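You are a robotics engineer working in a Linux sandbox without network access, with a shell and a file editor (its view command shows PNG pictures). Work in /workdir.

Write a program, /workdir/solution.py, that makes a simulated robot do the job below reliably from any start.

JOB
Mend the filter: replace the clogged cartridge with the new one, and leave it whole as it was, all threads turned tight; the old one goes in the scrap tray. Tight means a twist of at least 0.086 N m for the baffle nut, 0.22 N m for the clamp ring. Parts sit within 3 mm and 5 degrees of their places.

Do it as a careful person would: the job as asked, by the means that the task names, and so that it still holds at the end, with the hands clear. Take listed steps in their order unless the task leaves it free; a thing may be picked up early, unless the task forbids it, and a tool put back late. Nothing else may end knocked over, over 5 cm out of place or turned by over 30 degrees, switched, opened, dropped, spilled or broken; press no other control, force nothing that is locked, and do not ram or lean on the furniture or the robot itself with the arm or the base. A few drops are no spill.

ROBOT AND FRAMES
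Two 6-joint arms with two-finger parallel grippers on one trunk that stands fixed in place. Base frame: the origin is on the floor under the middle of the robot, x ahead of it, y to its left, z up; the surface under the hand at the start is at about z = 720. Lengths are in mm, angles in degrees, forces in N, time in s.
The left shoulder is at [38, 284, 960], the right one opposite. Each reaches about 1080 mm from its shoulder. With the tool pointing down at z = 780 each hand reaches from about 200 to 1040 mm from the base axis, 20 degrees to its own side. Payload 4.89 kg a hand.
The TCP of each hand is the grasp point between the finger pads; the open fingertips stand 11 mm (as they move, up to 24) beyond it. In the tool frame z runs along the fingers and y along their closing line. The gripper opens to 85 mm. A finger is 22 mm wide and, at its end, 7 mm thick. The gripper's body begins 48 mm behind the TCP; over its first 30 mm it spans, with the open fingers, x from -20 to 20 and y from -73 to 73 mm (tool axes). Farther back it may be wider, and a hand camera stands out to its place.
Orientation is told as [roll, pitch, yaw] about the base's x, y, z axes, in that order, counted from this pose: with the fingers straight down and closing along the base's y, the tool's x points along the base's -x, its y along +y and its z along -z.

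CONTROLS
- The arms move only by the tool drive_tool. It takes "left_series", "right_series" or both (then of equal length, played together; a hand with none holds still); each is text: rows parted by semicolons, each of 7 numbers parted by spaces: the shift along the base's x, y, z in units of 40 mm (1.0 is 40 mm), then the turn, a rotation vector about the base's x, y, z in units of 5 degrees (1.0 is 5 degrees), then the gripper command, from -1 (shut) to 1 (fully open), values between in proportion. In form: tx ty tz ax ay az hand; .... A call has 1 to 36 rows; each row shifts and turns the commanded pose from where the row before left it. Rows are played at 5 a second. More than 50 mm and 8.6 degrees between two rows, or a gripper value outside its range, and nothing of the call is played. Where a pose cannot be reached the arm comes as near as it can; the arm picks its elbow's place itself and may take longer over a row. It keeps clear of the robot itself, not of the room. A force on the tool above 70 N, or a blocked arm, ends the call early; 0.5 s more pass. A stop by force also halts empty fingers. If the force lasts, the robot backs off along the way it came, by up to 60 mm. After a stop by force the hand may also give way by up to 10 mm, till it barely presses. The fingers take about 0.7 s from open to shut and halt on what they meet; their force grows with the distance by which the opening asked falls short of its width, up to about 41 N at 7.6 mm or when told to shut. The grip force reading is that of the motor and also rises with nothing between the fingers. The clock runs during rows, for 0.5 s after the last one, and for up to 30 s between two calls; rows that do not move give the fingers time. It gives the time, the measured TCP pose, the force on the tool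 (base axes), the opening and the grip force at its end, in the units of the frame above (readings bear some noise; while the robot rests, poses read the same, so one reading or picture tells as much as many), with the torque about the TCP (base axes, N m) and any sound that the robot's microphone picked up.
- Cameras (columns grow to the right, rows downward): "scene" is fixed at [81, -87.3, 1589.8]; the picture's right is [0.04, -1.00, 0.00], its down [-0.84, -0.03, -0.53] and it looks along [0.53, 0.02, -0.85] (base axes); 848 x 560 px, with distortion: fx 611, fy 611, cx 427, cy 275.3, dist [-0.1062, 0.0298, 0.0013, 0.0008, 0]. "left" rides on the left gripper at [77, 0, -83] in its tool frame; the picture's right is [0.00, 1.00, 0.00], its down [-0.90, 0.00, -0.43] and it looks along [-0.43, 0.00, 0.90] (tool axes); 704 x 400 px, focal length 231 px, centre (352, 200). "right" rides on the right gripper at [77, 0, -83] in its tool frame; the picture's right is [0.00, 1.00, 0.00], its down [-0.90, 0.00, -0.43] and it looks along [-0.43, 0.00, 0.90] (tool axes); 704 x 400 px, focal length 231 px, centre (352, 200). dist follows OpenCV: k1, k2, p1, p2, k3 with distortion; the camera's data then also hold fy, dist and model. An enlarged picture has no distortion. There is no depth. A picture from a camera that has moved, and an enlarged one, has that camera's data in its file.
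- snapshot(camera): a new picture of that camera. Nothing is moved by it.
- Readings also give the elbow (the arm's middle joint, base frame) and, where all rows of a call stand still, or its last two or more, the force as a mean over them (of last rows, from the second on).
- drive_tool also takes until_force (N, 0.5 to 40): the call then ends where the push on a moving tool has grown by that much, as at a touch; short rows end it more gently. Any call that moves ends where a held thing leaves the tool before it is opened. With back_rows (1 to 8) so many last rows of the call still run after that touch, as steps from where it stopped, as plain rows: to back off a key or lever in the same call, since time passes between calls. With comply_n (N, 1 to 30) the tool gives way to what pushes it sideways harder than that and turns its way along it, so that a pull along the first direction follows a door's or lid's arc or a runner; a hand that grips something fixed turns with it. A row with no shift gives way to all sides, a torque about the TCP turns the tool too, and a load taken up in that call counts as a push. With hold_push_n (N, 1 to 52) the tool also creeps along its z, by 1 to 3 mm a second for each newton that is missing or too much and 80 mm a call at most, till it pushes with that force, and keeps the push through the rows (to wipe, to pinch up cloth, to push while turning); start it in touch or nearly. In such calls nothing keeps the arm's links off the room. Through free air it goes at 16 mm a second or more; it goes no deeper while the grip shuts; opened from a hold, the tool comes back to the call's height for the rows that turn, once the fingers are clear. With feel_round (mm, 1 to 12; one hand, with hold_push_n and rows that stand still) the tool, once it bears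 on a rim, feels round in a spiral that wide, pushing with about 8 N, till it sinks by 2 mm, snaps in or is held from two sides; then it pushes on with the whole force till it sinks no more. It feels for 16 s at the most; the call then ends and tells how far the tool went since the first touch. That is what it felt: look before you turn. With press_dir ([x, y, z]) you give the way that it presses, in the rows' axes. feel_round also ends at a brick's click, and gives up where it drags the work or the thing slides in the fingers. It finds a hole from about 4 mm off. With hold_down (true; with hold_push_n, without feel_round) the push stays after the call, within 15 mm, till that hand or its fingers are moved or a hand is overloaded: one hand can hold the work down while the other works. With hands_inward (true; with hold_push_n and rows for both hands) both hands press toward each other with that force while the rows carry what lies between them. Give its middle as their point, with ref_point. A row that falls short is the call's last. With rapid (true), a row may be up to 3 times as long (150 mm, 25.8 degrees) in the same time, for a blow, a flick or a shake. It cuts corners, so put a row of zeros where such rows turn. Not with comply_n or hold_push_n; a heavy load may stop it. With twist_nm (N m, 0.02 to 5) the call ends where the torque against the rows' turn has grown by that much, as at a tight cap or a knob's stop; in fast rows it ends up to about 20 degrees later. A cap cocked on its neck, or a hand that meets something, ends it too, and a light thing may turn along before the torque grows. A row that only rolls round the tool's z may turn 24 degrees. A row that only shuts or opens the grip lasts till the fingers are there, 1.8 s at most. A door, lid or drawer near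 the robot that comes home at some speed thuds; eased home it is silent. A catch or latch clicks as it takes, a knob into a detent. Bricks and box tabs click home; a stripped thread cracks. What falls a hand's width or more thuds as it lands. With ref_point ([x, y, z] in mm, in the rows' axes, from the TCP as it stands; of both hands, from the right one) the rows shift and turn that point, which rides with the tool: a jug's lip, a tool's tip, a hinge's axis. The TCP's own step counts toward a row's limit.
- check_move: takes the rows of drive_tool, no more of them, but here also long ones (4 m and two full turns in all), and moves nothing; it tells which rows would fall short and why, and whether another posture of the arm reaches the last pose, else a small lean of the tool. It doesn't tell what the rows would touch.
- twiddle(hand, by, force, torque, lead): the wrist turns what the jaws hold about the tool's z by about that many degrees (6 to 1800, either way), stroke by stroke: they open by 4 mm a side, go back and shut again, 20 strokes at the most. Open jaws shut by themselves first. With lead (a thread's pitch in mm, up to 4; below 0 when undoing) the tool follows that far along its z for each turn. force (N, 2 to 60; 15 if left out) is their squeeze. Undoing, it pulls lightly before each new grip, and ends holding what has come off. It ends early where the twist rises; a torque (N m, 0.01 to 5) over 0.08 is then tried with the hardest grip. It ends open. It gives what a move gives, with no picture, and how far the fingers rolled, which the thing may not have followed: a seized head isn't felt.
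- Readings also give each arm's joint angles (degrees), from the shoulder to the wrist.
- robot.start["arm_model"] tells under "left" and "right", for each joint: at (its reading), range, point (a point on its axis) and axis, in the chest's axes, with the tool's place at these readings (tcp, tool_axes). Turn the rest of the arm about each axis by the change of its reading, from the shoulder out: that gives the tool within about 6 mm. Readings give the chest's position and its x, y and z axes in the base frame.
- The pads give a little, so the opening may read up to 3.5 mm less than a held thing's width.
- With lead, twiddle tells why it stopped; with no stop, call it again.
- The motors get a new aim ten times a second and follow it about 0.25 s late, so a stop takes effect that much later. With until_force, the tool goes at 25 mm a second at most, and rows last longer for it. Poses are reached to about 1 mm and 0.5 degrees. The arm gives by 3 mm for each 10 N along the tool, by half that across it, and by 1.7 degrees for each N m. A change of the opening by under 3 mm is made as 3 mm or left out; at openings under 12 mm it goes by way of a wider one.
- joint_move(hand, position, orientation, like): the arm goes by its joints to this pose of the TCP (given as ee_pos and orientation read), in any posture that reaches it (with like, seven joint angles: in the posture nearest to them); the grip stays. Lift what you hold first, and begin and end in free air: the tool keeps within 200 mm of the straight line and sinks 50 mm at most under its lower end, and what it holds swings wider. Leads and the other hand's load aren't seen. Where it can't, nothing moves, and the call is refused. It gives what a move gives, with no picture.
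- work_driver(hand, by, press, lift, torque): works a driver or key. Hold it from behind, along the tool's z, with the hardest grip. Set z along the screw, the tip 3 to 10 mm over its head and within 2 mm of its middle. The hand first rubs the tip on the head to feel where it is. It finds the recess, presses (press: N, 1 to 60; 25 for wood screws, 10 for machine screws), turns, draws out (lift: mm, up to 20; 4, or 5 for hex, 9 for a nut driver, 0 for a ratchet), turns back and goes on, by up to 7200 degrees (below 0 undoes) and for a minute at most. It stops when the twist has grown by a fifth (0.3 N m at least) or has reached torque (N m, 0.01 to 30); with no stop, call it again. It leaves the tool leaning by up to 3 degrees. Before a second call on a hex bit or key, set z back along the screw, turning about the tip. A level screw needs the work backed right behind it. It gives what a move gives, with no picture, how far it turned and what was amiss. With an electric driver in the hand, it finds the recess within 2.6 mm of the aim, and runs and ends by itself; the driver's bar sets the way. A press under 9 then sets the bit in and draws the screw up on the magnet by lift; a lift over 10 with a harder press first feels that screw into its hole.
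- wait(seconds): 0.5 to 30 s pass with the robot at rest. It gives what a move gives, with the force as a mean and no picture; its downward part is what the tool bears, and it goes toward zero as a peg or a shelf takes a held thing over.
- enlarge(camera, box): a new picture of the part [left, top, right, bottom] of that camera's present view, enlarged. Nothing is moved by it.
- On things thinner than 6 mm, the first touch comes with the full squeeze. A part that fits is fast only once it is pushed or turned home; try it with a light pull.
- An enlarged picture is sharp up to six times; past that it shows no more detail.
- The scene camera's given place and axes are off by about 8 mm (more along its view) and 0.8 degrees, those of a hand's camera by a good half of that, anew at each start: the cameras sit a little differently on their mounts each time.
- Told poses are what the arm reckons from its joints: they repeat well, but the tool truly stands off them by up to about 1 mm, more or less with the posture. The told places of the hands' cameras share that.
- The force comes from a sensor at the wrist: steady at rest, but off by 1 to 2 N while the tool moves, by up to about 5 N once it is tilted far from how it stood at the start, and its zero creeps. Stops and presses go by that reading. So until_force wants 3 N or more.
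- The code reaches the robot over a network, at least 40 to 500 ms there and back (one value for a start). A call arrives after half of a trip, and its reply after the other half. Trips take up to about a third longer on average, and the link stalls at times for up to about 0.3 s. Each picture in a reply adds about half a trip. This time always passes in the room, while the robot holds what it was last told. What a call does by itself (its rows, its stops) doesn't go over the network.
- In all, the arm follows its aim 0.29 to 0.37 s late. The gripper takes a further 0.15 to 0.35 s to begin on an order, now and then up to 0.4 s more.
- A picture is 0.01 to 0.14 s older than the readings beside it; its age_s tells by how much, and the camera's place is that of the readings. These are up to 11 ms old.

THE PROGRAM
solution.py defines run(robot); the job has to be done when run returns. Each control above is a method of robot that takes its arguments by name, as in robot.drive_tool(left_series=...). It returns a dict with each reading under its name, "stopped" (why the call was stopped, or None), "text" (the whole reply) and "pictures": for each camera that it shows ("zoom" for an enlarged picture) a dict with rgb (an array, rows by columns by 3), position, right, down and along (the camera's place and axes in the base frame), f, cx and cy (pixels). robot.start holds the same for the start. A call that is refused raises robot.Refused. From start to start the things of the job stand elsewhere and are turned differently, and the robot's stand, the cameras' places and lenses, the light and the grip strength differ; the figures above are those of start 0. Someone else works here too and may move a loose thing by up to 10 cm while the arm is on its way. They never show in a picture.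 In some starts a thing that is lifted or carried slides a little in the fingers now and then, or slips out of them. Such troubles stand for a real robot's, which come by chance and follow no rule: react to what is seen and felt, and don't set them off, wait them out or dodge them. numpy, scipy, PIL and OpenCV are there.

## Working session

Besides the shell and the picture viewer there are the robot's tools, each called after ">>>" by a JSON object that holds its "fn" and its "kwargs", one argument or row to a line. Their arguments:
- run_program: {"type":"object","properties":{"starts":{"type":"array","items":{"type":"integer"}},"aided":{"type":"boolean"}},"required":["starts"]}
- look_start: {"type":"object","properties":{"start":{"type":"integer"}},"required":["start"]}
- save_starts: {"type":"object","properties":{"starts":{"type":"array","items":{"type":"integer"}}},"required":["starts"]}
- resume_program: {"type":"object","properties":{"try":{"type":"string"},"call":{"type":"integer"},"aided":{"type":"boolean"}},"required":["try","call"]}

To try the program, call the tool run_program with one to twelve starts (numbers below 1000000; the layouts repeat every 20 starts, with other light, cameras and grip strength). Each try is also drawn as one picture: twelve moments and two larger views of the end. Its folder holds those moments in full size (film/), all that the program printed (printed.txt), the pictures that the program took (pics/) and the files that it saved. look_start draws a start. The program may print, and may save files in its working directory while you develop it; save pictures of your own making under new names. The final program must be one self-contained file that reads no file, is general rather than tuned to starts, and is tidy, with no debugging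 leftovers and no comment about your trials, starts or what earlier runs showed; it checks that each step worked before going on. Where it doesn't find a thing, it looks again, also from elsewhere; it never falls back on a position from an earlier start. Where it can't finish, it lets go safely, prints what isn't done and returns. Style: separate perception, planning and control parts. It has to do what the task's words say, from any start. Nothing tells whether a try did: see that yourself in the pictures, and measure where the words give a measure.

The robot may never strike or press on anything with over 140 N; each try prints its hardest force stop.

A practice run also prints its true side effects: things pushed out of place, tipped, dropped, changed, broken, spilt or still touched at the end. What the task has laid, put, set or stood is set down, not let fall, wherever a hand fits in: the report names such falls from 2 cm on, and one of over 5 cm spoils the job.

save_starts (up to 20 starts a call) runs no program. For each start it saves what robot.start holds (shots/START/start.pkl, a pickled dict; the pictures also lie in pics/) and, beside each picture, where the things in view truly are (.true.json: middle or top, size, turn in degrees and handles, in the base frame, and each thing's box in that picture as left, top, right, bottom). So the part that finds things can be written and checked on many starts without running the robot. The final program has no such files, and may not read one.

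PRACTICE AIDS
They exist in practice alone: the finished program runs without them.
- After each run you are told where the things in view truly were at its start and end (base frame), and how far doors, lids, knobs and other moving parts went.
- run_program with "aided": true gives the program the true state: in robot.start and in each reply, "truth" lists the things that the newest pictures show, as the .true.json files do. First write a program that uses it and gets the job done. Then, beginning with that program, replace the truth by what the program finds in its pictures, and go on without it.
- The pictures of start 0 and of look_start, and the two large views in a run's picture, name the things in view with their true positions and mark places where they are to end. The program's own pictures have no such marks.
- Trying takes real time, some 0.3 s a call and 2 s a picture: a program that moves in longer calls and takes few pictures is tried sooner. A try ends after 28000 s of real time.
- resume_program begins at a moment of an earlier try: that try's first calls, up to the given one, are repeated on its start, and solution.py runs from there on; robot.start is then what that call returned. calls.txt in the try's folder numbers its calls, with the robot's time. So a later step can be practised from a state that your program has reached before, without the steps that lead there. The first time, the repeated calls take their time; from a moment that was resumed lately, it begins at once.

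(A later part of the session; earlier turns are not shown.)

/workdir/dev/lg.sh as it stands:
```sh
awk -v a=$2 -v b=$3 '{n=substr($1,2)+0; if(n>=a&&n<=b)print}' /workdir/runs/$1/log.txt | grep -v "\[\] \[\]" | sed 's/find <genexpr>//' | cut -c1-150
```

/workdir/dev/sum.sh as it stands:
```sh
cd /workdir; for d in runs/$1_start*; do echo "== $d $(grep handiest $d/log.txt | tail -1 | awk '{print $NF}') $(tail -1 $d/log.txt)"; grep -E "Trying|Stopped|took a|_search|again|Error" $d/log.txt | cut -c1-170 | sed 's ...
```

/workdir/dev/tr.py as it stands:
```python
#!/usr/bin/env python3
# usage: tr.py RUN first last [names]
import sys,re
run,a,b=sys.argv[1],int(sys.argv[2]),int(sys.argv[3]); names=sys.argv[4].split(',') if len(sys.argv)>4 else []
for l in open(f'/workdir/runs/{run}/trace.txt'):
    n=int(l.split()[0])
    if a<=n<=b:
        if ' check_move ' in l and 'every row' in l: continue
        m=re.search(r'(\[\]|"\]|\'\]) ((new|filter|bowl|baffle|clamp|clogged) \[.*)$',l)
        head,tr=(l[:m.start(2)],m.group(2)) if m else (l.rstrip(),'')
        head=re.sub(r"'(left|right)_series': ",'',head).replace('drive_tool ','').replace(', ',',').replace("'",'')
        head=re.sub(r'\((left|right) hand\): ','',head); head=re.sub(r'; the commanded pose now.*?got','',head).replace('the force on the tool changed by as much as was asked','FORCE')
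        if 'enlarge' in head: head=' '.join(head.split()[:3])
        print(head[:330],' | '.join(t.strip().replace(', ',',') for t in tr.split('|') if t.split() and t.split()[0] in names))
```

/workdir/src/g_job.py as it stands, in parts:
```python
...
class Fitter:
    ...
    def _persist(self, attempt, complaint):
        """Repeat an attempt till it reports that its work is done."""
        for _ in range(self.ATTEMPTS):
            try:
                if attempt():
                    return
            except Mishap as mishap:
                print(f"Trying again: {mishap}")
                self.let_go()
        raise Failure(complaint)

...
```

>>> {"fn": "run_program", "kwargs": {
  "starts": [62,63,65,68,70,77,78,80,75,85,64,66],
  "aided": true
}}

```text
start 62: the program ran to its end; ended at 827 s after 484 calls; force stops 0; side effects: none; picture: runs/027_start62/film.png
truly, at the start (base frame, mm): new cartridge middle [818.0, -86.0, 736.0], turned 50.0 degrees; filter bowl middle [725.0, 0.0, 804.0], turned -90.0 degrees; bowl guard middle [725.0, 0.0, 802.0], turned -90.0 degrees; clamp ring middle [725.0, 0.0, 766.0], turned -90.0 degrees; clogged cartridge middle [725.0, 0.0, 787.0], turned -90.0 degrees; scrap tray top [755.0, 145.0, 724.0], turned -90.0 degrees; dimmer knob middle [705.0, 252.0, 728.0], turned -90.0 degrees; panel switch middle [613.0, 315.0, 733.0], turned -95.0 degrees; dimmer module middle [795.0, 248.0, 740.0], turned -84.0 degrees; scrap tray middle [755.0, 145.0, 732.0], turned -90.0 degrees; opal cover middle [682.0, 375.0, 727.0], turned -87.0 degrees; opal cover middle [740.0, 375.0, 727.0], turned -92.0 degrees; driver box middle [615.0, 410.0, 735.0], turned -86.0 degrees; light bar middle [798.0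, 375.0, 731.0], turned -92.0 degrees; light bar middle [850.0, 375.0, 731.0], turned -88.0 degrees; air filter leaflet middle [1025.0, 166.0, 853.0], turned -103.0 degrees
truly, at the end (base frame, mm): new cartridge middle [818.0, -86.0, 736.0], turned 50.0 degrees; filter bowl middle [725.0, 0.0, 804.0], turned -90.0 degrees; bowl guard middle [605.0, 1.0, 743.0], turned -87.0 degrees; baffle nut middle [725.0, 0.0, 812.0], turned -90.0 degrees; clamp ring middle [526.0, 2.0, 728.0], turned -37.0 degrees; clogged cartridge middle [725.0, 0.0, 787.0], turned -90.0 degrees; scrap tray top [755.0, 145.0, 724.0], turned -90.0 degrees; scrap tray middle [755.0, 145.0, 732.0], turned -90.0 degrees; dimmer knob middle [705.0, 252.0, 728.0], turned -90.0 degrees; dimmer module middle [795.0, 248.0, 740.0], turned -84.0 degrees; panel switch middle [613.0, 315.0, 733.0], turned -95.0 degrees

start 63: the program ran to its end; ended at 322 s after 202 calls; force stops 0; side effects: none; picture: runs/027_start63/film.png
truly, at the start (base frame, mm): new cartridge middle [689.0, -159.0, 736.0], turned -70.0 degrees; filter bowl middle [583.0, -18.0, 804.0], turned -135.0 degrees; bowl guard middle [583.0, -18.0, 802.0], turned -135.0 degrees; clamp ring middle [583.0, -18.0, 766.0], turned -135.0 degrees; clogged cartridge middle [583.0, -18.0, 787.0], turned -135.0 degrees; scrap tray top [707.0, 63.0, 724.0], turned -135.0 degrees; panel switch middle [727.0, 284.0, 733.0], turned -140.0 degrees; dimmer knob middle [747.0, 174.0, 728.0], turned -135.0 degrees; driver box middle [796.0, 350.0, 735.0], turned -131.0 degrees; opal cover middle [818.0, 278.0, 727.0], turned -132.0 degrees; scrap tray middle [707.0, 63.0, 732.0], turned -135.0 degrees; dimmer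 module middle [808.0, 108.0, 740.0], turned -129.0 degrees; opal cover middle [859.0, 237.0, 727.0], turned -137.0 degrees; air filter leaflet middle [870.0, -184.0, 853.0], turned -131.0 degrees; light bar middle [900.0, 196.0, 731.0], turned -137.0 degrees
truly, at the end (base frame, mm): new cartridge middle [689.0, -159.0, 736.0], turned -70.0 degrees; filter bowl middle [583.0, -18.0, 804.0], turned -136.0 degrees; bowl guard middle [547.0, 40.0, 759.0], turned -128.0 degrees; baffle nut middle [583.0, -18.0, 812.0], turned -135.0 degrees; clamp ring middle [532.0, 50.0, 750.0], turned -127.0 degrees; clogged cartridge middle [583.0, -18.0, 787.0], turned -135.0 degrees; scrap tray top [707.0, 63.0, 724.0], turned -135.0 degrees; scrap tray middle [707.0, 63.0, 732.0], turned -135.0 degrees; dimmer knob middle [747.0, 174.0, 728.0], turned -135.0 degrees; dimmer module middle [808.0, 108.0, 740.0], turned -129.0 degrees

start 65: the program ran to its end; ended at 516 s after 182 calls; force stops 0; side effects: none; picture: runs/027_start65/film.png
truly, at the start (base frame, mm): new cartridge middle [643.0, -69.0, 736.0], turned -68.0 degrees; filter bowl middle [583.0, -18.0, 804.0], turned -135.0 degrees; bowl guard middle [583.0, -18.0, 802.0], turned -135.0 degrees; clamp ring middle [583.0, -18.0, 766.0], turned -135.0 degrees; clogged cartridge middle [583.0, -18.0, 787.0], turned -135.0 degrees; scrap tray top [707.0, 63.0, 724.0], turned -135.0 degrees; panel switch middle [727.0, 284.0, 733.0], turned -140.0 degrees; dimmer knob middle [747.0, 174.0, 728.0], turned -135.0 degrees; driver box middle [796.0, 350.0, 735.0], turned -131.0 degrees; air filter leaflet middle [933.0, -137.0, 853.0], turned -136.0 degrees; opal cover middle [818.0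, 278.0, 727.0], turned -132.0 degrees; scrap tray middle [707.0, 63.0, 732.0], turned -135.0 degrees; dimmer module middle [808.0, 108.0, 740.0], turned -129.0 degrees; opal cover middle [859.0, 237.0, 727.0], turned -137.0 degrees
truly, at the end (base frame, mm): new cartridge middle [643.0, -69.0, 736.0], turned -68.0 degrees; filter bowl middle [503.0, 73.0, 760.0], turned -135.0 degrees; bowl guard middle [503.0, 72.0, 758.0], turned -135.0 degrees; baffle nut middle [583.0, -18.0, 812.0], turned -135.0 degrees; clamp ring middle [503.0, 72.0, 728.0], turned -132.0 degrees; clogged cartridge middle [583.0, -18.0, 787.0], turned -135.0 degrees; scrap tray top [707.0, 63.0, 724.0], turned -135.0 degrees; scrap tray middle [707.0, 63.0, 732.0], turned -135.0 degrees; dimmer knob middle [747.0, 174.0, 728.0], turned -135.0 degrees; dimmer module middle [808.0, 108.0, 740.0], turned -129.0 degrees

start 68: the program ran to its end; ended at 795 s after 371 calls; force stops 0; side effects: none; picture: runs/027_start68/film.png
truly, at the start (base frame, mm): new cartridge middle [596.0, -112.0, 736.0], turned 165.0 degrees; filter bowl middle [583.0, -18.0, 804.0], turned -135.0 degrees; bowl guard middle [583.0, -18.0, 802.0], turned -135.0 degrees; clamp ring middle [583.0, -18.0, 766.0], turned -135.0 degrees; clogged cartridge middle [583.0, -18.0, 787.0], turned -135.0 degrees; scrap tray top [707.0, 63.0, 724.0], turned -135.0 degrees; scrap tray middle [707.0, 63.0, 732.0], turned -135.0 degrees; dimmer knob middle [747.0, 174.0, 728.0], turned -135.0 degrees; panel switch middle [727.0, 284.0, 733.0], turned -140.0 degrees
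truly, at the end (base frame, mm): new cartridge middle [596.0, -112.0, 736.0], turned 165.0 degrees; filter bowl middle [584.0, 132.0, 760.0], turned -141.0 degrees; bowl guard middle [492.0, 60.0, 755.0], turned -5.0 degrees; baffle nut middle [492.0, -108.0, 728.0], turned 139.0 degrees; clamp ring middle [492.0, 61.0, 728.0], turned -4.0 degrees; clogged cartridge middle [706.0, 63.0, 740.0], turned -135.0 degrees; scrap tray top [707.0, 63.0, 724.0], turned -135.0 degrees; scrap tray middle [707.0, 63.0, 732.0], turned -135.0 degrees; dimmer knob middle [747.0, 174.0, 728.0], turned -135.0 degrees; dimmer module middle [808.0, 108.0, 740.0], turned -129.0 degrees

start 70: the program ran to its end; ended at 667 s after 379 calls; force stops 0; side effects: none; picture: runs/027_start70/film.png
truly, at the start (base frame, mm): new cartridge middle [639.0, -129.0, 736.0], turned -155.0 degrees; filter bowl middle [625.0, 0.0, 804.0], turned -90.0 degrees; bowl guard middle [625.0, 0.0, 802.0], turned -90.0 degrees; clamp ring middle [625.0, 0.0, 766.0], turned -90.0 degrees; clogged cartridge middle [625.0, 0.0, 787.0], turned -90.0 degrees; scrap tray top [655.0, 145.0, 724.0], turned -90.0 degrees; dimmer module middle [695.0, 248.0, 740.0], turned -84.0 degrees; dimmer knob middle [605.0, 252.0, 728.0], turned -90.0 degrees; opal cover middle [640.0, 375.0, 727.0], turned -92.0 degrees; opal cover middle [582.0, 375.0, 727.0], turned -87.0 degrees; light bar middle [698.0, 375.0, 731.0], turned -92.0 degrees; panel switch middle [513.0, 315.0, 733.0], turned -95.0 degrees; scrap tray middle [655.0, 145.0, 732.0], turned -90.0 degrees; light bar middle [750.0, 375.0, 731.0], turned -88.0 degrees; driver box middle [515.0, 410.0, 735.0], turned -86.0 degrees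; air filter leaflet middle [876.0, 40.0, 853.0], turned -89.0 degrees
truly, at the end (base frame, mm): new cartridge middle [639.0, -129.0, 736.0], turned -155.0 degrees; filter bowl middle [526.0, -110.0, 760.0], turned -90.0 degrees; bowl guard middle [506.0, 0.0, 755.0], turned -90.0 degrees; baffle nut middle [524.0, 112.0, 728.0], turned 137.0 degrees; clamp ring middle [506.0, 0.0, 728.0], turned -88.0 degrees; clogged cartridge middle [656.0, 144.0, 740.0], turned -90.0 degrees; scrap tray top [655.0, 145.0, 724.0], turned -90.0 degrees; scrap tray middle [655.0, 145.0, 732.0], turned -90.0 degrees; dimmer knob middle [605.0, 252.0, 728.0], turned -90.0 degrees; air filter leaflet middle [876.0, 40.0, 853.0], turned -89.0 degrees; dimmer module middle [695.0, 248.0, 740.0], turned -84.0 degrees; panel switch middle [513.0, 315.0, 733.0], turned -95.0 degrees

start 77: the program ran to its end; ended at 505 s after 211 calls; force stops 0; side effects: none; picture: runs/027_start77/film.png
truly, at the start (base frame, mm): new cartridge middle [497.0, -28.0, 736.0], turned 78.0 degrees; filter bowl middle [654.0, -89.0, 804.0], turned -135.0 degrees; bowl guard middle [654.0, -89.0, 802.0], turned -135.0 degrees; clamp ring middle [654.0, -89.0, 766.0], turned -135.0 degrees; clogged cartridge middle [654.0, -89.0, 787.0], turned -135.0 degrees; scrap tray top [778.0, -7.0, 724.0], turned -135.0 degrees; panel switch middle [798.0, 213.0, 733.0], turned -140.0 degrees; dimmer knob middle [818.0, 104.0, 728.0], turned -135.0 degrees; scrap tray middle [778.0, -7.0, 732.0], turned -135.0 degrees; driver box middle [866.0, 279.0, 735.0], turned -131.0 degrees; opal cover middle [889.0, 207.0, 727.0], turned -132.0 degrees; dimmer module middle [879.0,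 37.0, 740.0], turned -129.0 degrees; opal cover middle [930.0, 166.0, 727.0], turned -137.0 degrees
truly, at the end (base frame, mm): new cartridge middle [497.0, -28.0, 736.0], turned 78.0 degrees; filter bowl middle [675.0, -104.0, 837.0], turned -148.0 degrees; bowl guard middle [618.0, -2.0, 755.0], turned -136.0 degrees; baffle nut middle [654.0, -89.0, 812.0], turned -135.0 degrees; clamp ring middle [619.0, -2.0, 728.0], turned -136.0 degrees; clogged cartridge middle [654.0, -89.0, 787.0], turned -135.0 degrees; scrap tray top [778.0, -7.0, 724.0], turned -135.0 degrees; scrap tray middle [778.0, -7.0, 732.0], turned -135.0 degrees; dimmer knob middle [818.0, 104.0, 728.0], turned -135.0 degrees; air filter leaflet middle [931.0, -206.0, 853.0], turned -137.0 degrees; dimmer module middle [879.0, 37.0, 740.0], turned -129.0 degrees

start 78: the program ran to its end; ended at 515 s after 230 calls; force stops 0; side effects: none; picture: runs/027_start78/film.png
truly, at the start (base frame, mm): new cartridge middle [719.0, -99.0, 736.0], turned 85.0 degrees; filter bowl middle [625.0, 0.0, 804.0], turned -90.0 degrees; bowl guard middle [625.0, 0.0, 802.0], turned -90.0 degrees; clamp ring middle [625.0, 0.0, 766.0], turned -90.0 degrees; clogged cartridge middle [625.0, 0.0, 787.0], turned -90.0 degrees; scrap tray top [655.0, 145.0, 724.0], turned -90.0 degrees; dimmer knob middle [605.0, 252.0, 728.0], turned -90.0 degrees; scrap tray middle [655.0, 145.0, 732.0], turned -90.0 degrees; dimmer module middle [695.0, 248.0, 740.0], turned -84.0 degrees; panel switch middle [513.0, 315.0, 733.0], turned -95.0 degrees; opal cover middle [582.0, 375.0, 727.0], turned -87.0 degrees; opal cover middle [640.0, 375.0, 727.0], turned -92.0 degrees; light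 bar middle [698.0, 375.0, 731.0], turned -92.0 degrees; driver box middle [515.0, 410.0, 735.0], turned -86.0 degrees; air filter leaflet middle [914.0, 178.0, 853.0], turned -90.0 degrees
truly, at the end (base frame, mm): new cartridge middle [719.0, -99.0, 736.0], turned 85.0 degrees; filter bowl middle [785.0, 17.0, 750.0], turned -95.0 degrees; bowl guard middle [500.0, 8.0, 755.0], turned -140.0 degrees; baffle nut middle [625.0, 0.0, 812.0], turned -90.0 degrees; clamp ring middle [501.0, 8.0, 728.0], turned -140.0 degrees; clogged cartridge middle [625.0, 0.0, 787.0], turned -90.0 degrees; scrap tray top [655.0, 145.0, 724.0], turned -90.0 degrees; scrap tray middle [655.0, 145.0, 732.0], turned -90.0 degrees; dimmer knob middle [605.0, 252.0, 728.0], turned -90.0 degrees; dimmer module middle [695.0, 248.0, 740.0], turned -84.0 degrees; panel switch middle [513.0, 315.0, 733.0], turned -95.0 degrees

start 80: the program ran to its end; ended at 550 s after 227 calls; force stops 0; side effects: none; picture: runs/027_start80/film.png
truly, at the start (base frame, mm): new cartridge middle [434.0, -23.0, 736.0], turned -64.0 degrees; filter bowl middle [583.0, -89.0, 804.0], turned -135.0 degrees; bowl guard middle [583.0, -89.0, 802.0], turned -135.0 degrees; clamp ring middle [583.0, -89.0, 766.0], turned -135.0 degrees; clogged cartridge middle [583.0, -89.0, 787.0], turned -135.0 degrees; scrap tray top [707.0, -7.0, 724.0], turned -135.0 degrees; panel switch middle [727.0, 213.0, 733.0], turned -140.0 degrees; dimmer knob middle [747.0, 104.0, 728.0], turned -135.0 degrees; driver box middle [796.0, 279.0, 735.0], turned -131.0 degrees; opal cover middle [818.0, 207.0, 727.0], turned -132.0 degrees; scrap tray middle [707.0, -7.0, 732.0], turned -135.0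 degrees; opal cover middle [859.0, 166.0, 727.0], turned -137.0 degrees; dimmer module middle [808.0, 37.0, 740.0], turned -129.0 degrees; air filter leaflet middle [868.0, -243.0, 853.0], turned -122.0 degrees; light bar middle [900.0, 125.0, 731.0], turned -137.0 degrees; light bar middle [937.0, 88.0, 731.0], turned -133.0 degrees
truly, at the end (base frame, mm): new cartridge middle [434.0, -23.0, 736.0], turned -64.0 degrees; filter bowl middle [567.0, -66.0, 837.0], turned -151.0 degrees; bowl guard middle [673.0, -168.0, 755.0], turned -132.0 degrees; baffle nut middle [583.0, -89.0, 812.0], turned -135.0 degrees; clamp ring middle [674.0, -168.0, 728.0], turned -20.0 degrees; clogged cartridge middle [583.0, -89.0, 787.0], turned -135.0 degrees; scrap tray top [707.0, -7.0, 724.0], turned -135.0 degrees; scrap tray middle [707.0, -7.0, 732.0], turned -135.0 degrees; dimmer knob middle [747.0, 104.0, 728.0], turned -135.0 degrees; dimmer module middle [808.0, 37.0, 740.0], turned -129.0 degrees; air filter leaflet middle [868.0, -243.0, 853.0], turned -122.0 degrees

start 75: the program ran to its end; ended at 591 s after 319 calls; force stops 0; side effects: none; picture: runs/027_start75/film.png
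truly, at the start (base frame, mm): new cartridge middle [449.0, -56.0, 736.0], turned -150.0 degrees; filter bowl middle [583.0, -18.0, 804.0], turned -135.0 degrees; bowl guard middle [583.0, -18.0, 802.0], turned -135.0 degrees; baffle nut middle [583.0, -18.0, 812.0], turned -135.0 degrees; clamp ring middle [583.0, -18.0, 766.0], turned -135.0 degrees; clogged cartridge middle [583.0, -18.0, 787.0], turned -135.0 degrees; scrap tray top [707.0, 63.0, 724.0], turned -135.0 degrees; air filter leaflet middle [882.0, -138.0, 853.0], turned -139.0 degrees; scrap tray middle [707.0, 63.0, 732.0], turned -135.0 degrees
truly, at the end (base frame, mm): new cartridge middle [449.0, -56.0, 736.0], turned -150.0 degrees; filter bowl middle [637.0, -72.0, 760.0], turned -136.0 degrees; bowl guard middle [504.0, 72.0, 755.0], turned -135.0 degrees; baffle nut middle [584.0, 85.0, 728.0], turned 99.0 degrees; clamp ring middle [503.0, 72.0, 728.0], turned -17.0 degrees; clogged cartridge middle [711.0, 72.0, 736.0], turned 120.0 degrees; scrap tray top [713.0, 70.0, 724.0], turned -139.0 degrees; scrap tray middle [713.0, 70.0, 732.0], turned -139.0 degrees; dimmer knob middle [747.0, 174.0, 728.0], turned -135.0 degrees; dimmer module middle [808.0, 108.0, 740.0], turned -129.0 degrees; air filter leaflet middle [882.0, -138.0, 853.0], turned -139.0 degrees

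start 85: the program ran to its end; ended at 890 s after 426 calls; force stops 0; side effects: none; picture: runs/027_start85/film.png
truly, at the start (base frame, mm): new cartridge middle [643.0, -69.0, 736.0], turned -68.0 degrees; filter bowl middle [583.0, -18.0, 804.0], turned -135.0 degrees; bowl guard middle [583.0, -18.0, 802.0], turned -135.0 degrees; clamp ring middle [583.0, -18.0, 766.0], turned -135.0 degrees; clogged cartridge middle [583.0, -18.0, 787.0], turned -135.0 degrees; scrap tray top [707.0, 63.0, 724.0], turned -135.0 degrees; panel switch middle [727.0, 284.0, 733.0], turned -140.0 degrees; dimmer knob middle [747.0, 174.0, 728.0], turned -135.0 degrees; scrap tray middle [707.0, 63.0, 732.0], turned -135.0 degrees; driver box middle [796.0, 350.0, 735.0], turned -131.0 degrees; opal cover middle [818.0, 278.0, 727.0], turned -132.0 degrees; dimmer module middle [808.0, 108.0, 740.0], turned -129.0 degrees; opal cover middle [859.0, 237.0, 727.0], turned -137.0 degrees; light bar middle [900.0, 196.0, 731.0], turned -137.0 degrees
truly, at the end (base frame, mm):

start 64: the program ran to its end; ended at 762 s after 353 calls; force stops 0; side effects: none; picture: runs/027_start64/film.png
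truly, at the start (base frame, mm): new cartridge middle [624.0, -96.0, 736.0], turned 156.0 degrees; filter bowl middle [583.0, -18.0, 804.0], turned -135.0 degrees; bowl guard middle [583.0, -18.0, 802.0], turned -135.0 degrees; clamp ring middle [583.0, -18.0, 766.0], turned -135.0 degrees; clogged cartridge middle [583.0, -18.0, 787.0], turned -135.0 degrees; scrap tray top [707.0, 63.0, 724.0], turned -135.0 degrees; air filter leaflet middle [818.0, -176.0, 853.0], turned -123.0 degrees; panel switch middle [727.0, 284.0, 733.0], turned -140.0 degrees; dimmer knob middle [747.0, 174.0, 728.0], turned -135.0 degrees; opal cover middle [818.0, 278.0, 727.0], turned -132.0 degrees; driver box middle [796.0, 350.0, 735.0], turned -131.0 degrees; dimmer module middle [808.0, 108.0, 740.0], turned -129.0 degrees; opal cover middle [859.0, 237.0, 727.0], turned -137.0 degrees; scrap tray middle [707.0, 63.0, 732.0], turned -135.0 degrees; light bar middle [900.0, 196.0, 731.0], turned -137.0 degrees; light bar middle [937.0, 159.0, 731.0], turned -133.0 degrees
truly, at the end (base frame, mm): new cartridge middle [624.0, -96.0, 736.0], turned 156.0 degrees; filter bowl middle [434.0, -18.0, 760.0], turned -141.0 degrees; bowl guard middle [504.0, 73.0, 755.0], turned -135.0 degrees; baffle nut middle [522.0, 111.0, 732.0], turned 6.0 degrees; clamp ring middle [503.0, 72.0, 728.0], turned -134.0 degrees; clogged cartridge middle [583.0, -18.0, 787.0], turned -135.0 degrees; scrap tray top [707.0, 63.0, 724.0], turned -135.0 degrees; scrap tray middle [707.0, 63.0, 732.0], turned -135.0 degrees; air filter leaflet middle [818.0, -176.0, 853.0], turned -123.0 degrees; dimmer knob middle [747.0, 174.0, 728.0], turned -135.0 degrees; dimmer module middle [808.0, 108.0,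 740.0], turned -129.0 degrees

start 66: the program ran to its end; ended at 605 s after 269 calls; force stops 0; side effects: none; picture: runs/027_start66/film.png
truly, at the start (base frame, mm): new cartridge middle [682.0, -102.0, 736.0], turned -112.0 degrees; filter bowl middle [625.0, 0.0, 804.0], turned -90.0 degrees; bowl guard middle [625.0, 0.0, 802.0], turned -90.0 degrees; clamp ring middle [625.0, 0.0, 766.0], turned -90.0 degrees; clogged cartridge middle [625.0, 0.0, 787.0], turned -90.0 degrees; scrap tray top [655.0, 145.0, 724.0], turned -90.0 degrees; dimmer module middle [695.0, 248.0, 740.0], turned -84.0 degrees; dimmer knob middle [605.0, 252.0, 728.0], turned -90.0 degrees; opal cover middle [640.0, 375.0, 727.0], turned -92.0 degrees; scrap tray middle [655.0, 145.0, 732.0], turned -90.0 degrees; panel switch middle [513.0, 315.0, 733.0], turned -95.0 degrees; opal cover middle [582.0, 375.0, 727.0], turned -87.0 degrees; light bar middle [698.0, 375.0, 731.0], turned -92.0 degrees; light bar middle [750.0, 375.0, 731.0], turned -88.0 degrees; driver box middle [515.0, 410.0, 735.0], turned -86.0 degrees; air filter leaflet middle [851.0, 69.0, 853.0], turned -91.0 degrees
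truly, at the end (base frame, mm): new cartridge middle [682.0, -102.0, 736.0], turned -112.0 degrees; filter bowl middle [506.0, 111.0, 741.0], turned -92.0 degrees; bowl guard middle [505.0, 0.0, 755.0], turned -90.0 degrees; baffle nut middle [625.0, 0.0, 812.0], turned -90.0 degrees; clamp ring middle [505.0, -1.0, 728.0], turned -90.0 degrees; clogged cartridge middle [625.0, 0.0, 787.0], turned -90.0 degrees; scrap tray top [655.0, 145.0, 724.0], turned -90.0 degrees; scrap tray middle [655.0, 145.0, 732.0], turned -90.0 degrees; air filter leaflet middle [851.0, 69.0, 853.0], turned -91.0 degrees; dimmer knob middle [605.0, 252.0, 728.0], turned -90.0 degrees; dimmer module middle [695.0, 248.0, 740.0], turned -84.0 degrees; panel switch middle [513.0, 315.0, 733.0], turned -95.0 degrees
```

```bash
cd /workdir && sh dev/sum.sh 027 14 | grep -v "dev slip\|_search" | cut -c1-100 | sed 's/Trying again//'; sh dev/lg.sh 027_start65 115 145;  python3 dev/tr.py 027_start65 114 132 filter,bowl | grep -v check_m| cut -c1-220
```

```text
== runs/027_start62 right [484 p78 826s] cpu 94
[138 p19 239s] SLIP again bowl guard ASIDE 6
[272 p44 469s] : the bowl guard did not come to rest where it should
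[367 p60 632s] : the bowl guard did not come to rest where it should
[395 p65 678s] : the bowl guard did not come to rest where it should
[444 p73 761s] : the bowl guard did not come to rest where it should
[472 p78 807s] : the bowl guard did not come to rest where it should
[479 p78 820s] Stopped: the bowl guard is not standing on the table. Not done: take off the guard wi
== runs/027_start63 right [202 p40 322s] cpu 59
[122 p17 186s] SLIP again bowl guard ASIDE 7
[197 p40 314s] Stopped: the bowl guard was not found. Not done: take off the guard with the ring; ta
== runs/027_start64 left [353 p68 762s] cpu 163
[115 p17 212s] SLIP again bowl guard ASIDE 1
[219 p27 438s] SLIP again baffle nut ASIDE 1
[348 p68 751s] Stopped: the baffle nut was not found. Not done: take off the baffle nut; put the clo
== runs/027_start65 left [182 p32 515s] cpu 203
[134 p20 256s] : the bowl guard did not come to rest where it should
[177 p32 486s] Stopped: the bowl was not found. Not done: take off the bowl; take off the baffle nut
== runs/027_start66 left [269 p46 605s] cpu 217
[159 p23 250s] SLIP again bowl ASIDE 4
[188 p29 320s] : the bowl does not come up
[201 p31 348s] : the fingers met something on the way to the bowl
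[264 p46 585s] Stopped: the bowl was not found. Not done: take off the bowl; take off the baffle nut
== runs/027_start68 left [371 p54 795s] cpu 81
[122 p17 244s] SLIP again bowl guard ASIDE 7
[176 p27 351s] SLIP again bowl ASIDE 2
[253 p33 555s] SLIP again baffle nut ASIDE 3
== runs/027_start70 left [379 p53 667s] cpu 73
[135 p19 217s] SLIP again bowl guard ASIDE 3
[240 p29 436s] SLIP again baffle nut ASIDE 4
[342 p47 616s] SLIP again clogged cartridge TRAY 1
== runs/027_start75 left [319 p50 591s] cpu 82
[154 p21 248s] SLIP again bowl ASIDE 5
[224 p28 442s] SLIP again baffle nut ASIDE 1
[260 p37 504s] SLIP again clogged cartridge TRAY 5
== runs/027_start77 right [211 p37 505s] cpu 194
[135 p18 225s] SLIP again bowl guard ASIDE 7
[168 p26 281s] SLIP again bowl ASIDE 3
[207 p37 479s] Stopped: the bowl was not found. Not done: take off the bowl; take off the baffle nut
== runs/027_start78 right [230 p40 515s] cpu 216
[124 p17 192s] SLIP again bowl guard ASIDE 5
[187 p29 285s] SLIP again bowl ASIDE 4
[226 p40 488s] Stopped: the bowl was not found. Not done: take off the bowl; take off the baffle nut
== runs/027_start80 right [227 p38 550s] cpu 201
[128 p17 228s] SLIP again bowl guard ASIDE 4
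[177 p25 305s] SLIP again bowl ASIDE 3
[222 p38 524s] Stopped: the bowl was not found. Not done: take off the bowl; take off the baffle nut
== runs/027_start85 left [426 p65 890s] cpu 88
[142 p19 274s] SLIP again bowl guard ASIDE 6
[181 p28 350s] : the bowl guard did not come to rest where it should
[197 p30 385s] : the fingers met something on the way to the bowl guard
[218 p35 429s] : the fingers met something on the way to the bowl guard
[243 p40 472s] : the bowl guard did not come to rest where it should
[259 p42 506s] : the fingers met something on the way to the bowl guard
[276 p45 548s] : the bowl guard is not in the fingers as it should be
[295 p48 584s] SLIP again bowl ASIDE 1
[372 p53 786s] SLIP again baffle nut ASIDE 2
[124 p17 241s]    bowl_has_risen   -> False 
[124 p17 241s] > _put  ASIDE
[127 p18 247s]    find fits bowl guard [([503.3, 72.6, 794.8], 0.1, 0.79, 1.0)] [0.79, 0.79]
[127 p18 247s]    check_grasp  -> [-0.95  0.23 55.99] -0.10217558915669339
[132 p19 254s]    find fits bowl guard [([503.1, 72.7, 758.5], 0.1, 0.82, 1.0)] [0.82, 0.81]
[132 p19 254s]    check_grasp  -> [-0.35  0.29 55.53] -0.21997362488229727
[134 p20 256s]    find fits bowl guard [([503.2, 72.7, 758.4], 0.1, 0.81, 1.0)] [0.81, 0.66]
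[134 p20 256s]    check_grasp  -> [-0.52  0.31 55.59] -0.11209702194676954
[134 p20 256s] Trying again: the bowl guard did not come to rest where it should
[134 p20 256s] > let_go 
[144 p21 273s]    find glance bowl guard [([504.5, 72.4, 755.7], 0.3, 0.89, 0.99)] []
[144 p21 273s] > bring  bowl ASIDE
114 225.5 enlarge filter [584,-17,804] y-135 t0 | bowl [584,-17,802] y-135 t0
115 229.6 {11,until_force: 5.0} [[583.2,-17.7,822.7],[0.0,0.1,-0.2],[-0.2,-0.3,-0.6],[0.01,-0.02,0.01],60.3,0.1] []  filter [584,-17,804] y-135 t0 | bowl [584,-17,802] y-135 t0
116 232.0 {1} [[583.2,-17.7,822.6],[0.0,0.1,-0.2],[-0.2,-0.5,-0.3],[0.03,-0.04,0.01],44.1,39.6] []  filter [584,-18,804] y-135 t0 | bowl [584,-17,802] y-135 t0
117 233.2 {1} [[583.2,-17.3,825.2],[0.0,0.2,-0.2],[0.1,-0.7,-1.1],[0.09,0.03,0.0],44.1,39.2] []  filter [584,-18,807] y-135 t0 | bowl [584,-17,805] y-135 t0
118 234.5 {1} [[584.0,-17.8,825.0],[-0.1,0.7,-0.1],[-8.6,-1.1,0.9],[-0.04,0.34,0.04],44.1,39.3] []  filter [584,-18,807] y-135 t1 | bowl [584,-18,805] y-135 t1
119 235.8 {1} [[582.9,-16.8,825.0],[-0.5,-0.1,-0.2],[-1.2,-5.6,-1.5],[-0.24,0.09,-0.04],44.1,40.4] []  filter [583,-17,807] y-135 t1 | bowl [584,-17,805] y-135 t1
120 237.0 {1} [[581.8,-17.4,825.1],[0.0,-0.4,-0.1],[2.3,-0.7,-1.3],[-0.04,-0.12,0.0],44.1,39.9] []  filter [582,-18,807] y-135 t1 | bowl [583,-17,805] y-135 t0
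121 238.2 {1} [[582.9,-18.9,824.6],[0.5,0.0,-0.1],[-1.1,3.6,-0.1],[0.19,0.0,0.0],44.1,39.3] []  filter [583,-18,804] y-135 t0 | bowl [583,-19,804] y-135 t1
122 239.8 {3} [[583.1,-17.8,831.7],[0.0,-0.2,-0.1],[-0.2,-0.3,-1.7],[0.03,-0.02,0.0],44.1,39.7] []  filter [584,-18,805] y-135 t2 | bowl [584,-18,811] y-135 t0
123 241.0 {1,until_force: 8} [[583.2,-17.8,835.2],[0.1,-0.2,-0.1],[-0.1,-0.5,-1.6],[0.05,-0.02,0.0],44.1,39.4] []  filter [584,-18,809] y-135 t2 | bowl [584,-18,815] y-135 t0
124 241.0 enlarge filter [584,-18,809] y-135 t2 | bowl [584,-18,815] y-135 t0
126 246.6 {15} [[502.2,72.4,815.3],[0.0,-0.2,-0.1],[-0.4,-0.2,-1.2],[0.03,-0.03,0.01],44.1,39.6] []  filter [503,73,789] y-135 t2 | bowl [503,73,795] y-135 t0
127 246.6 enlarge filter [503,73,789] y-135 t2 | bowl [503,73,795] y-135 t0
129 249.8 {3} [[502.2,72.4,814.9],[0.1,-0.2,-0.1],[0.0,-0.1,-1.3],[0.01,0.02,0.01],44.1,39.9] []  filter [503,73,789] y-135 t2 | bowl [503,73,795] y-135 t0
130 252.2 {7,until_force: 5} [[502.4,72.7,780.5],[0.1,-0.2,-0.1],[-0.1,-0.2,-0.3],[0.01,-0.01,0.01],44.1,39.7] []  filter [503,72,760] y-135 t0 | bowl [503,73,760] y-135 t0
131 254.0 {7,until_force: 5} [[502.6,72.4,778.5],[0.0,-0.1,0.2],[0.3,-0.1,0.0],[0.01,-0.01,-0.01],44.1,39.7] ["stopped in row 4 FORCE"]  filter [503,72,760] y-135 t0 | bowl [503,73,758] y-135 t0
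132 254.0 enlarge filter [503,72,760] y-135 t0 | bowl [503,73,758] y-135 t0
```

```bash
cd /workdir && ls . dev src && wc -l src/*
```

```text
.:
dev
pics
runs
shots
solution.py
src
start0

dev:
build.sh
data.py
e.py
e_collect.py
e_full.py
ev.py
hooks.py
last.sh
lay.py
lg.sh
lib.py
lib0.py
logwrap.py
m.png
m.py
m0.png
m1.png
mont.py
mounts.pkl
o.txt
sub.py
sum.sh
t_cal.py
t_dim.py
t_dim2.py
t_fall.py
t_felt.py
t_felt2.py
t_hand.py
t_held.py
t_map.py
t_nipple.py
t_ringdown.py
t_scores.py
t_slides.py
t_start.py
tr.py
x_drop.py
x_ring.py
x_slip.py

src:
a_head.py
b_parts.py
c_see.py
d_plan.py
e_arm.py
f_scout.py
g_job.py
   86 src/a_head.py
  111 src/b_parts.py
  312 src/c_see.py
  401 src/d_plan.py
  154 src/e_arm.py
  219 src/f_scout.py
  318 src/g_job.py
 1601 total
```

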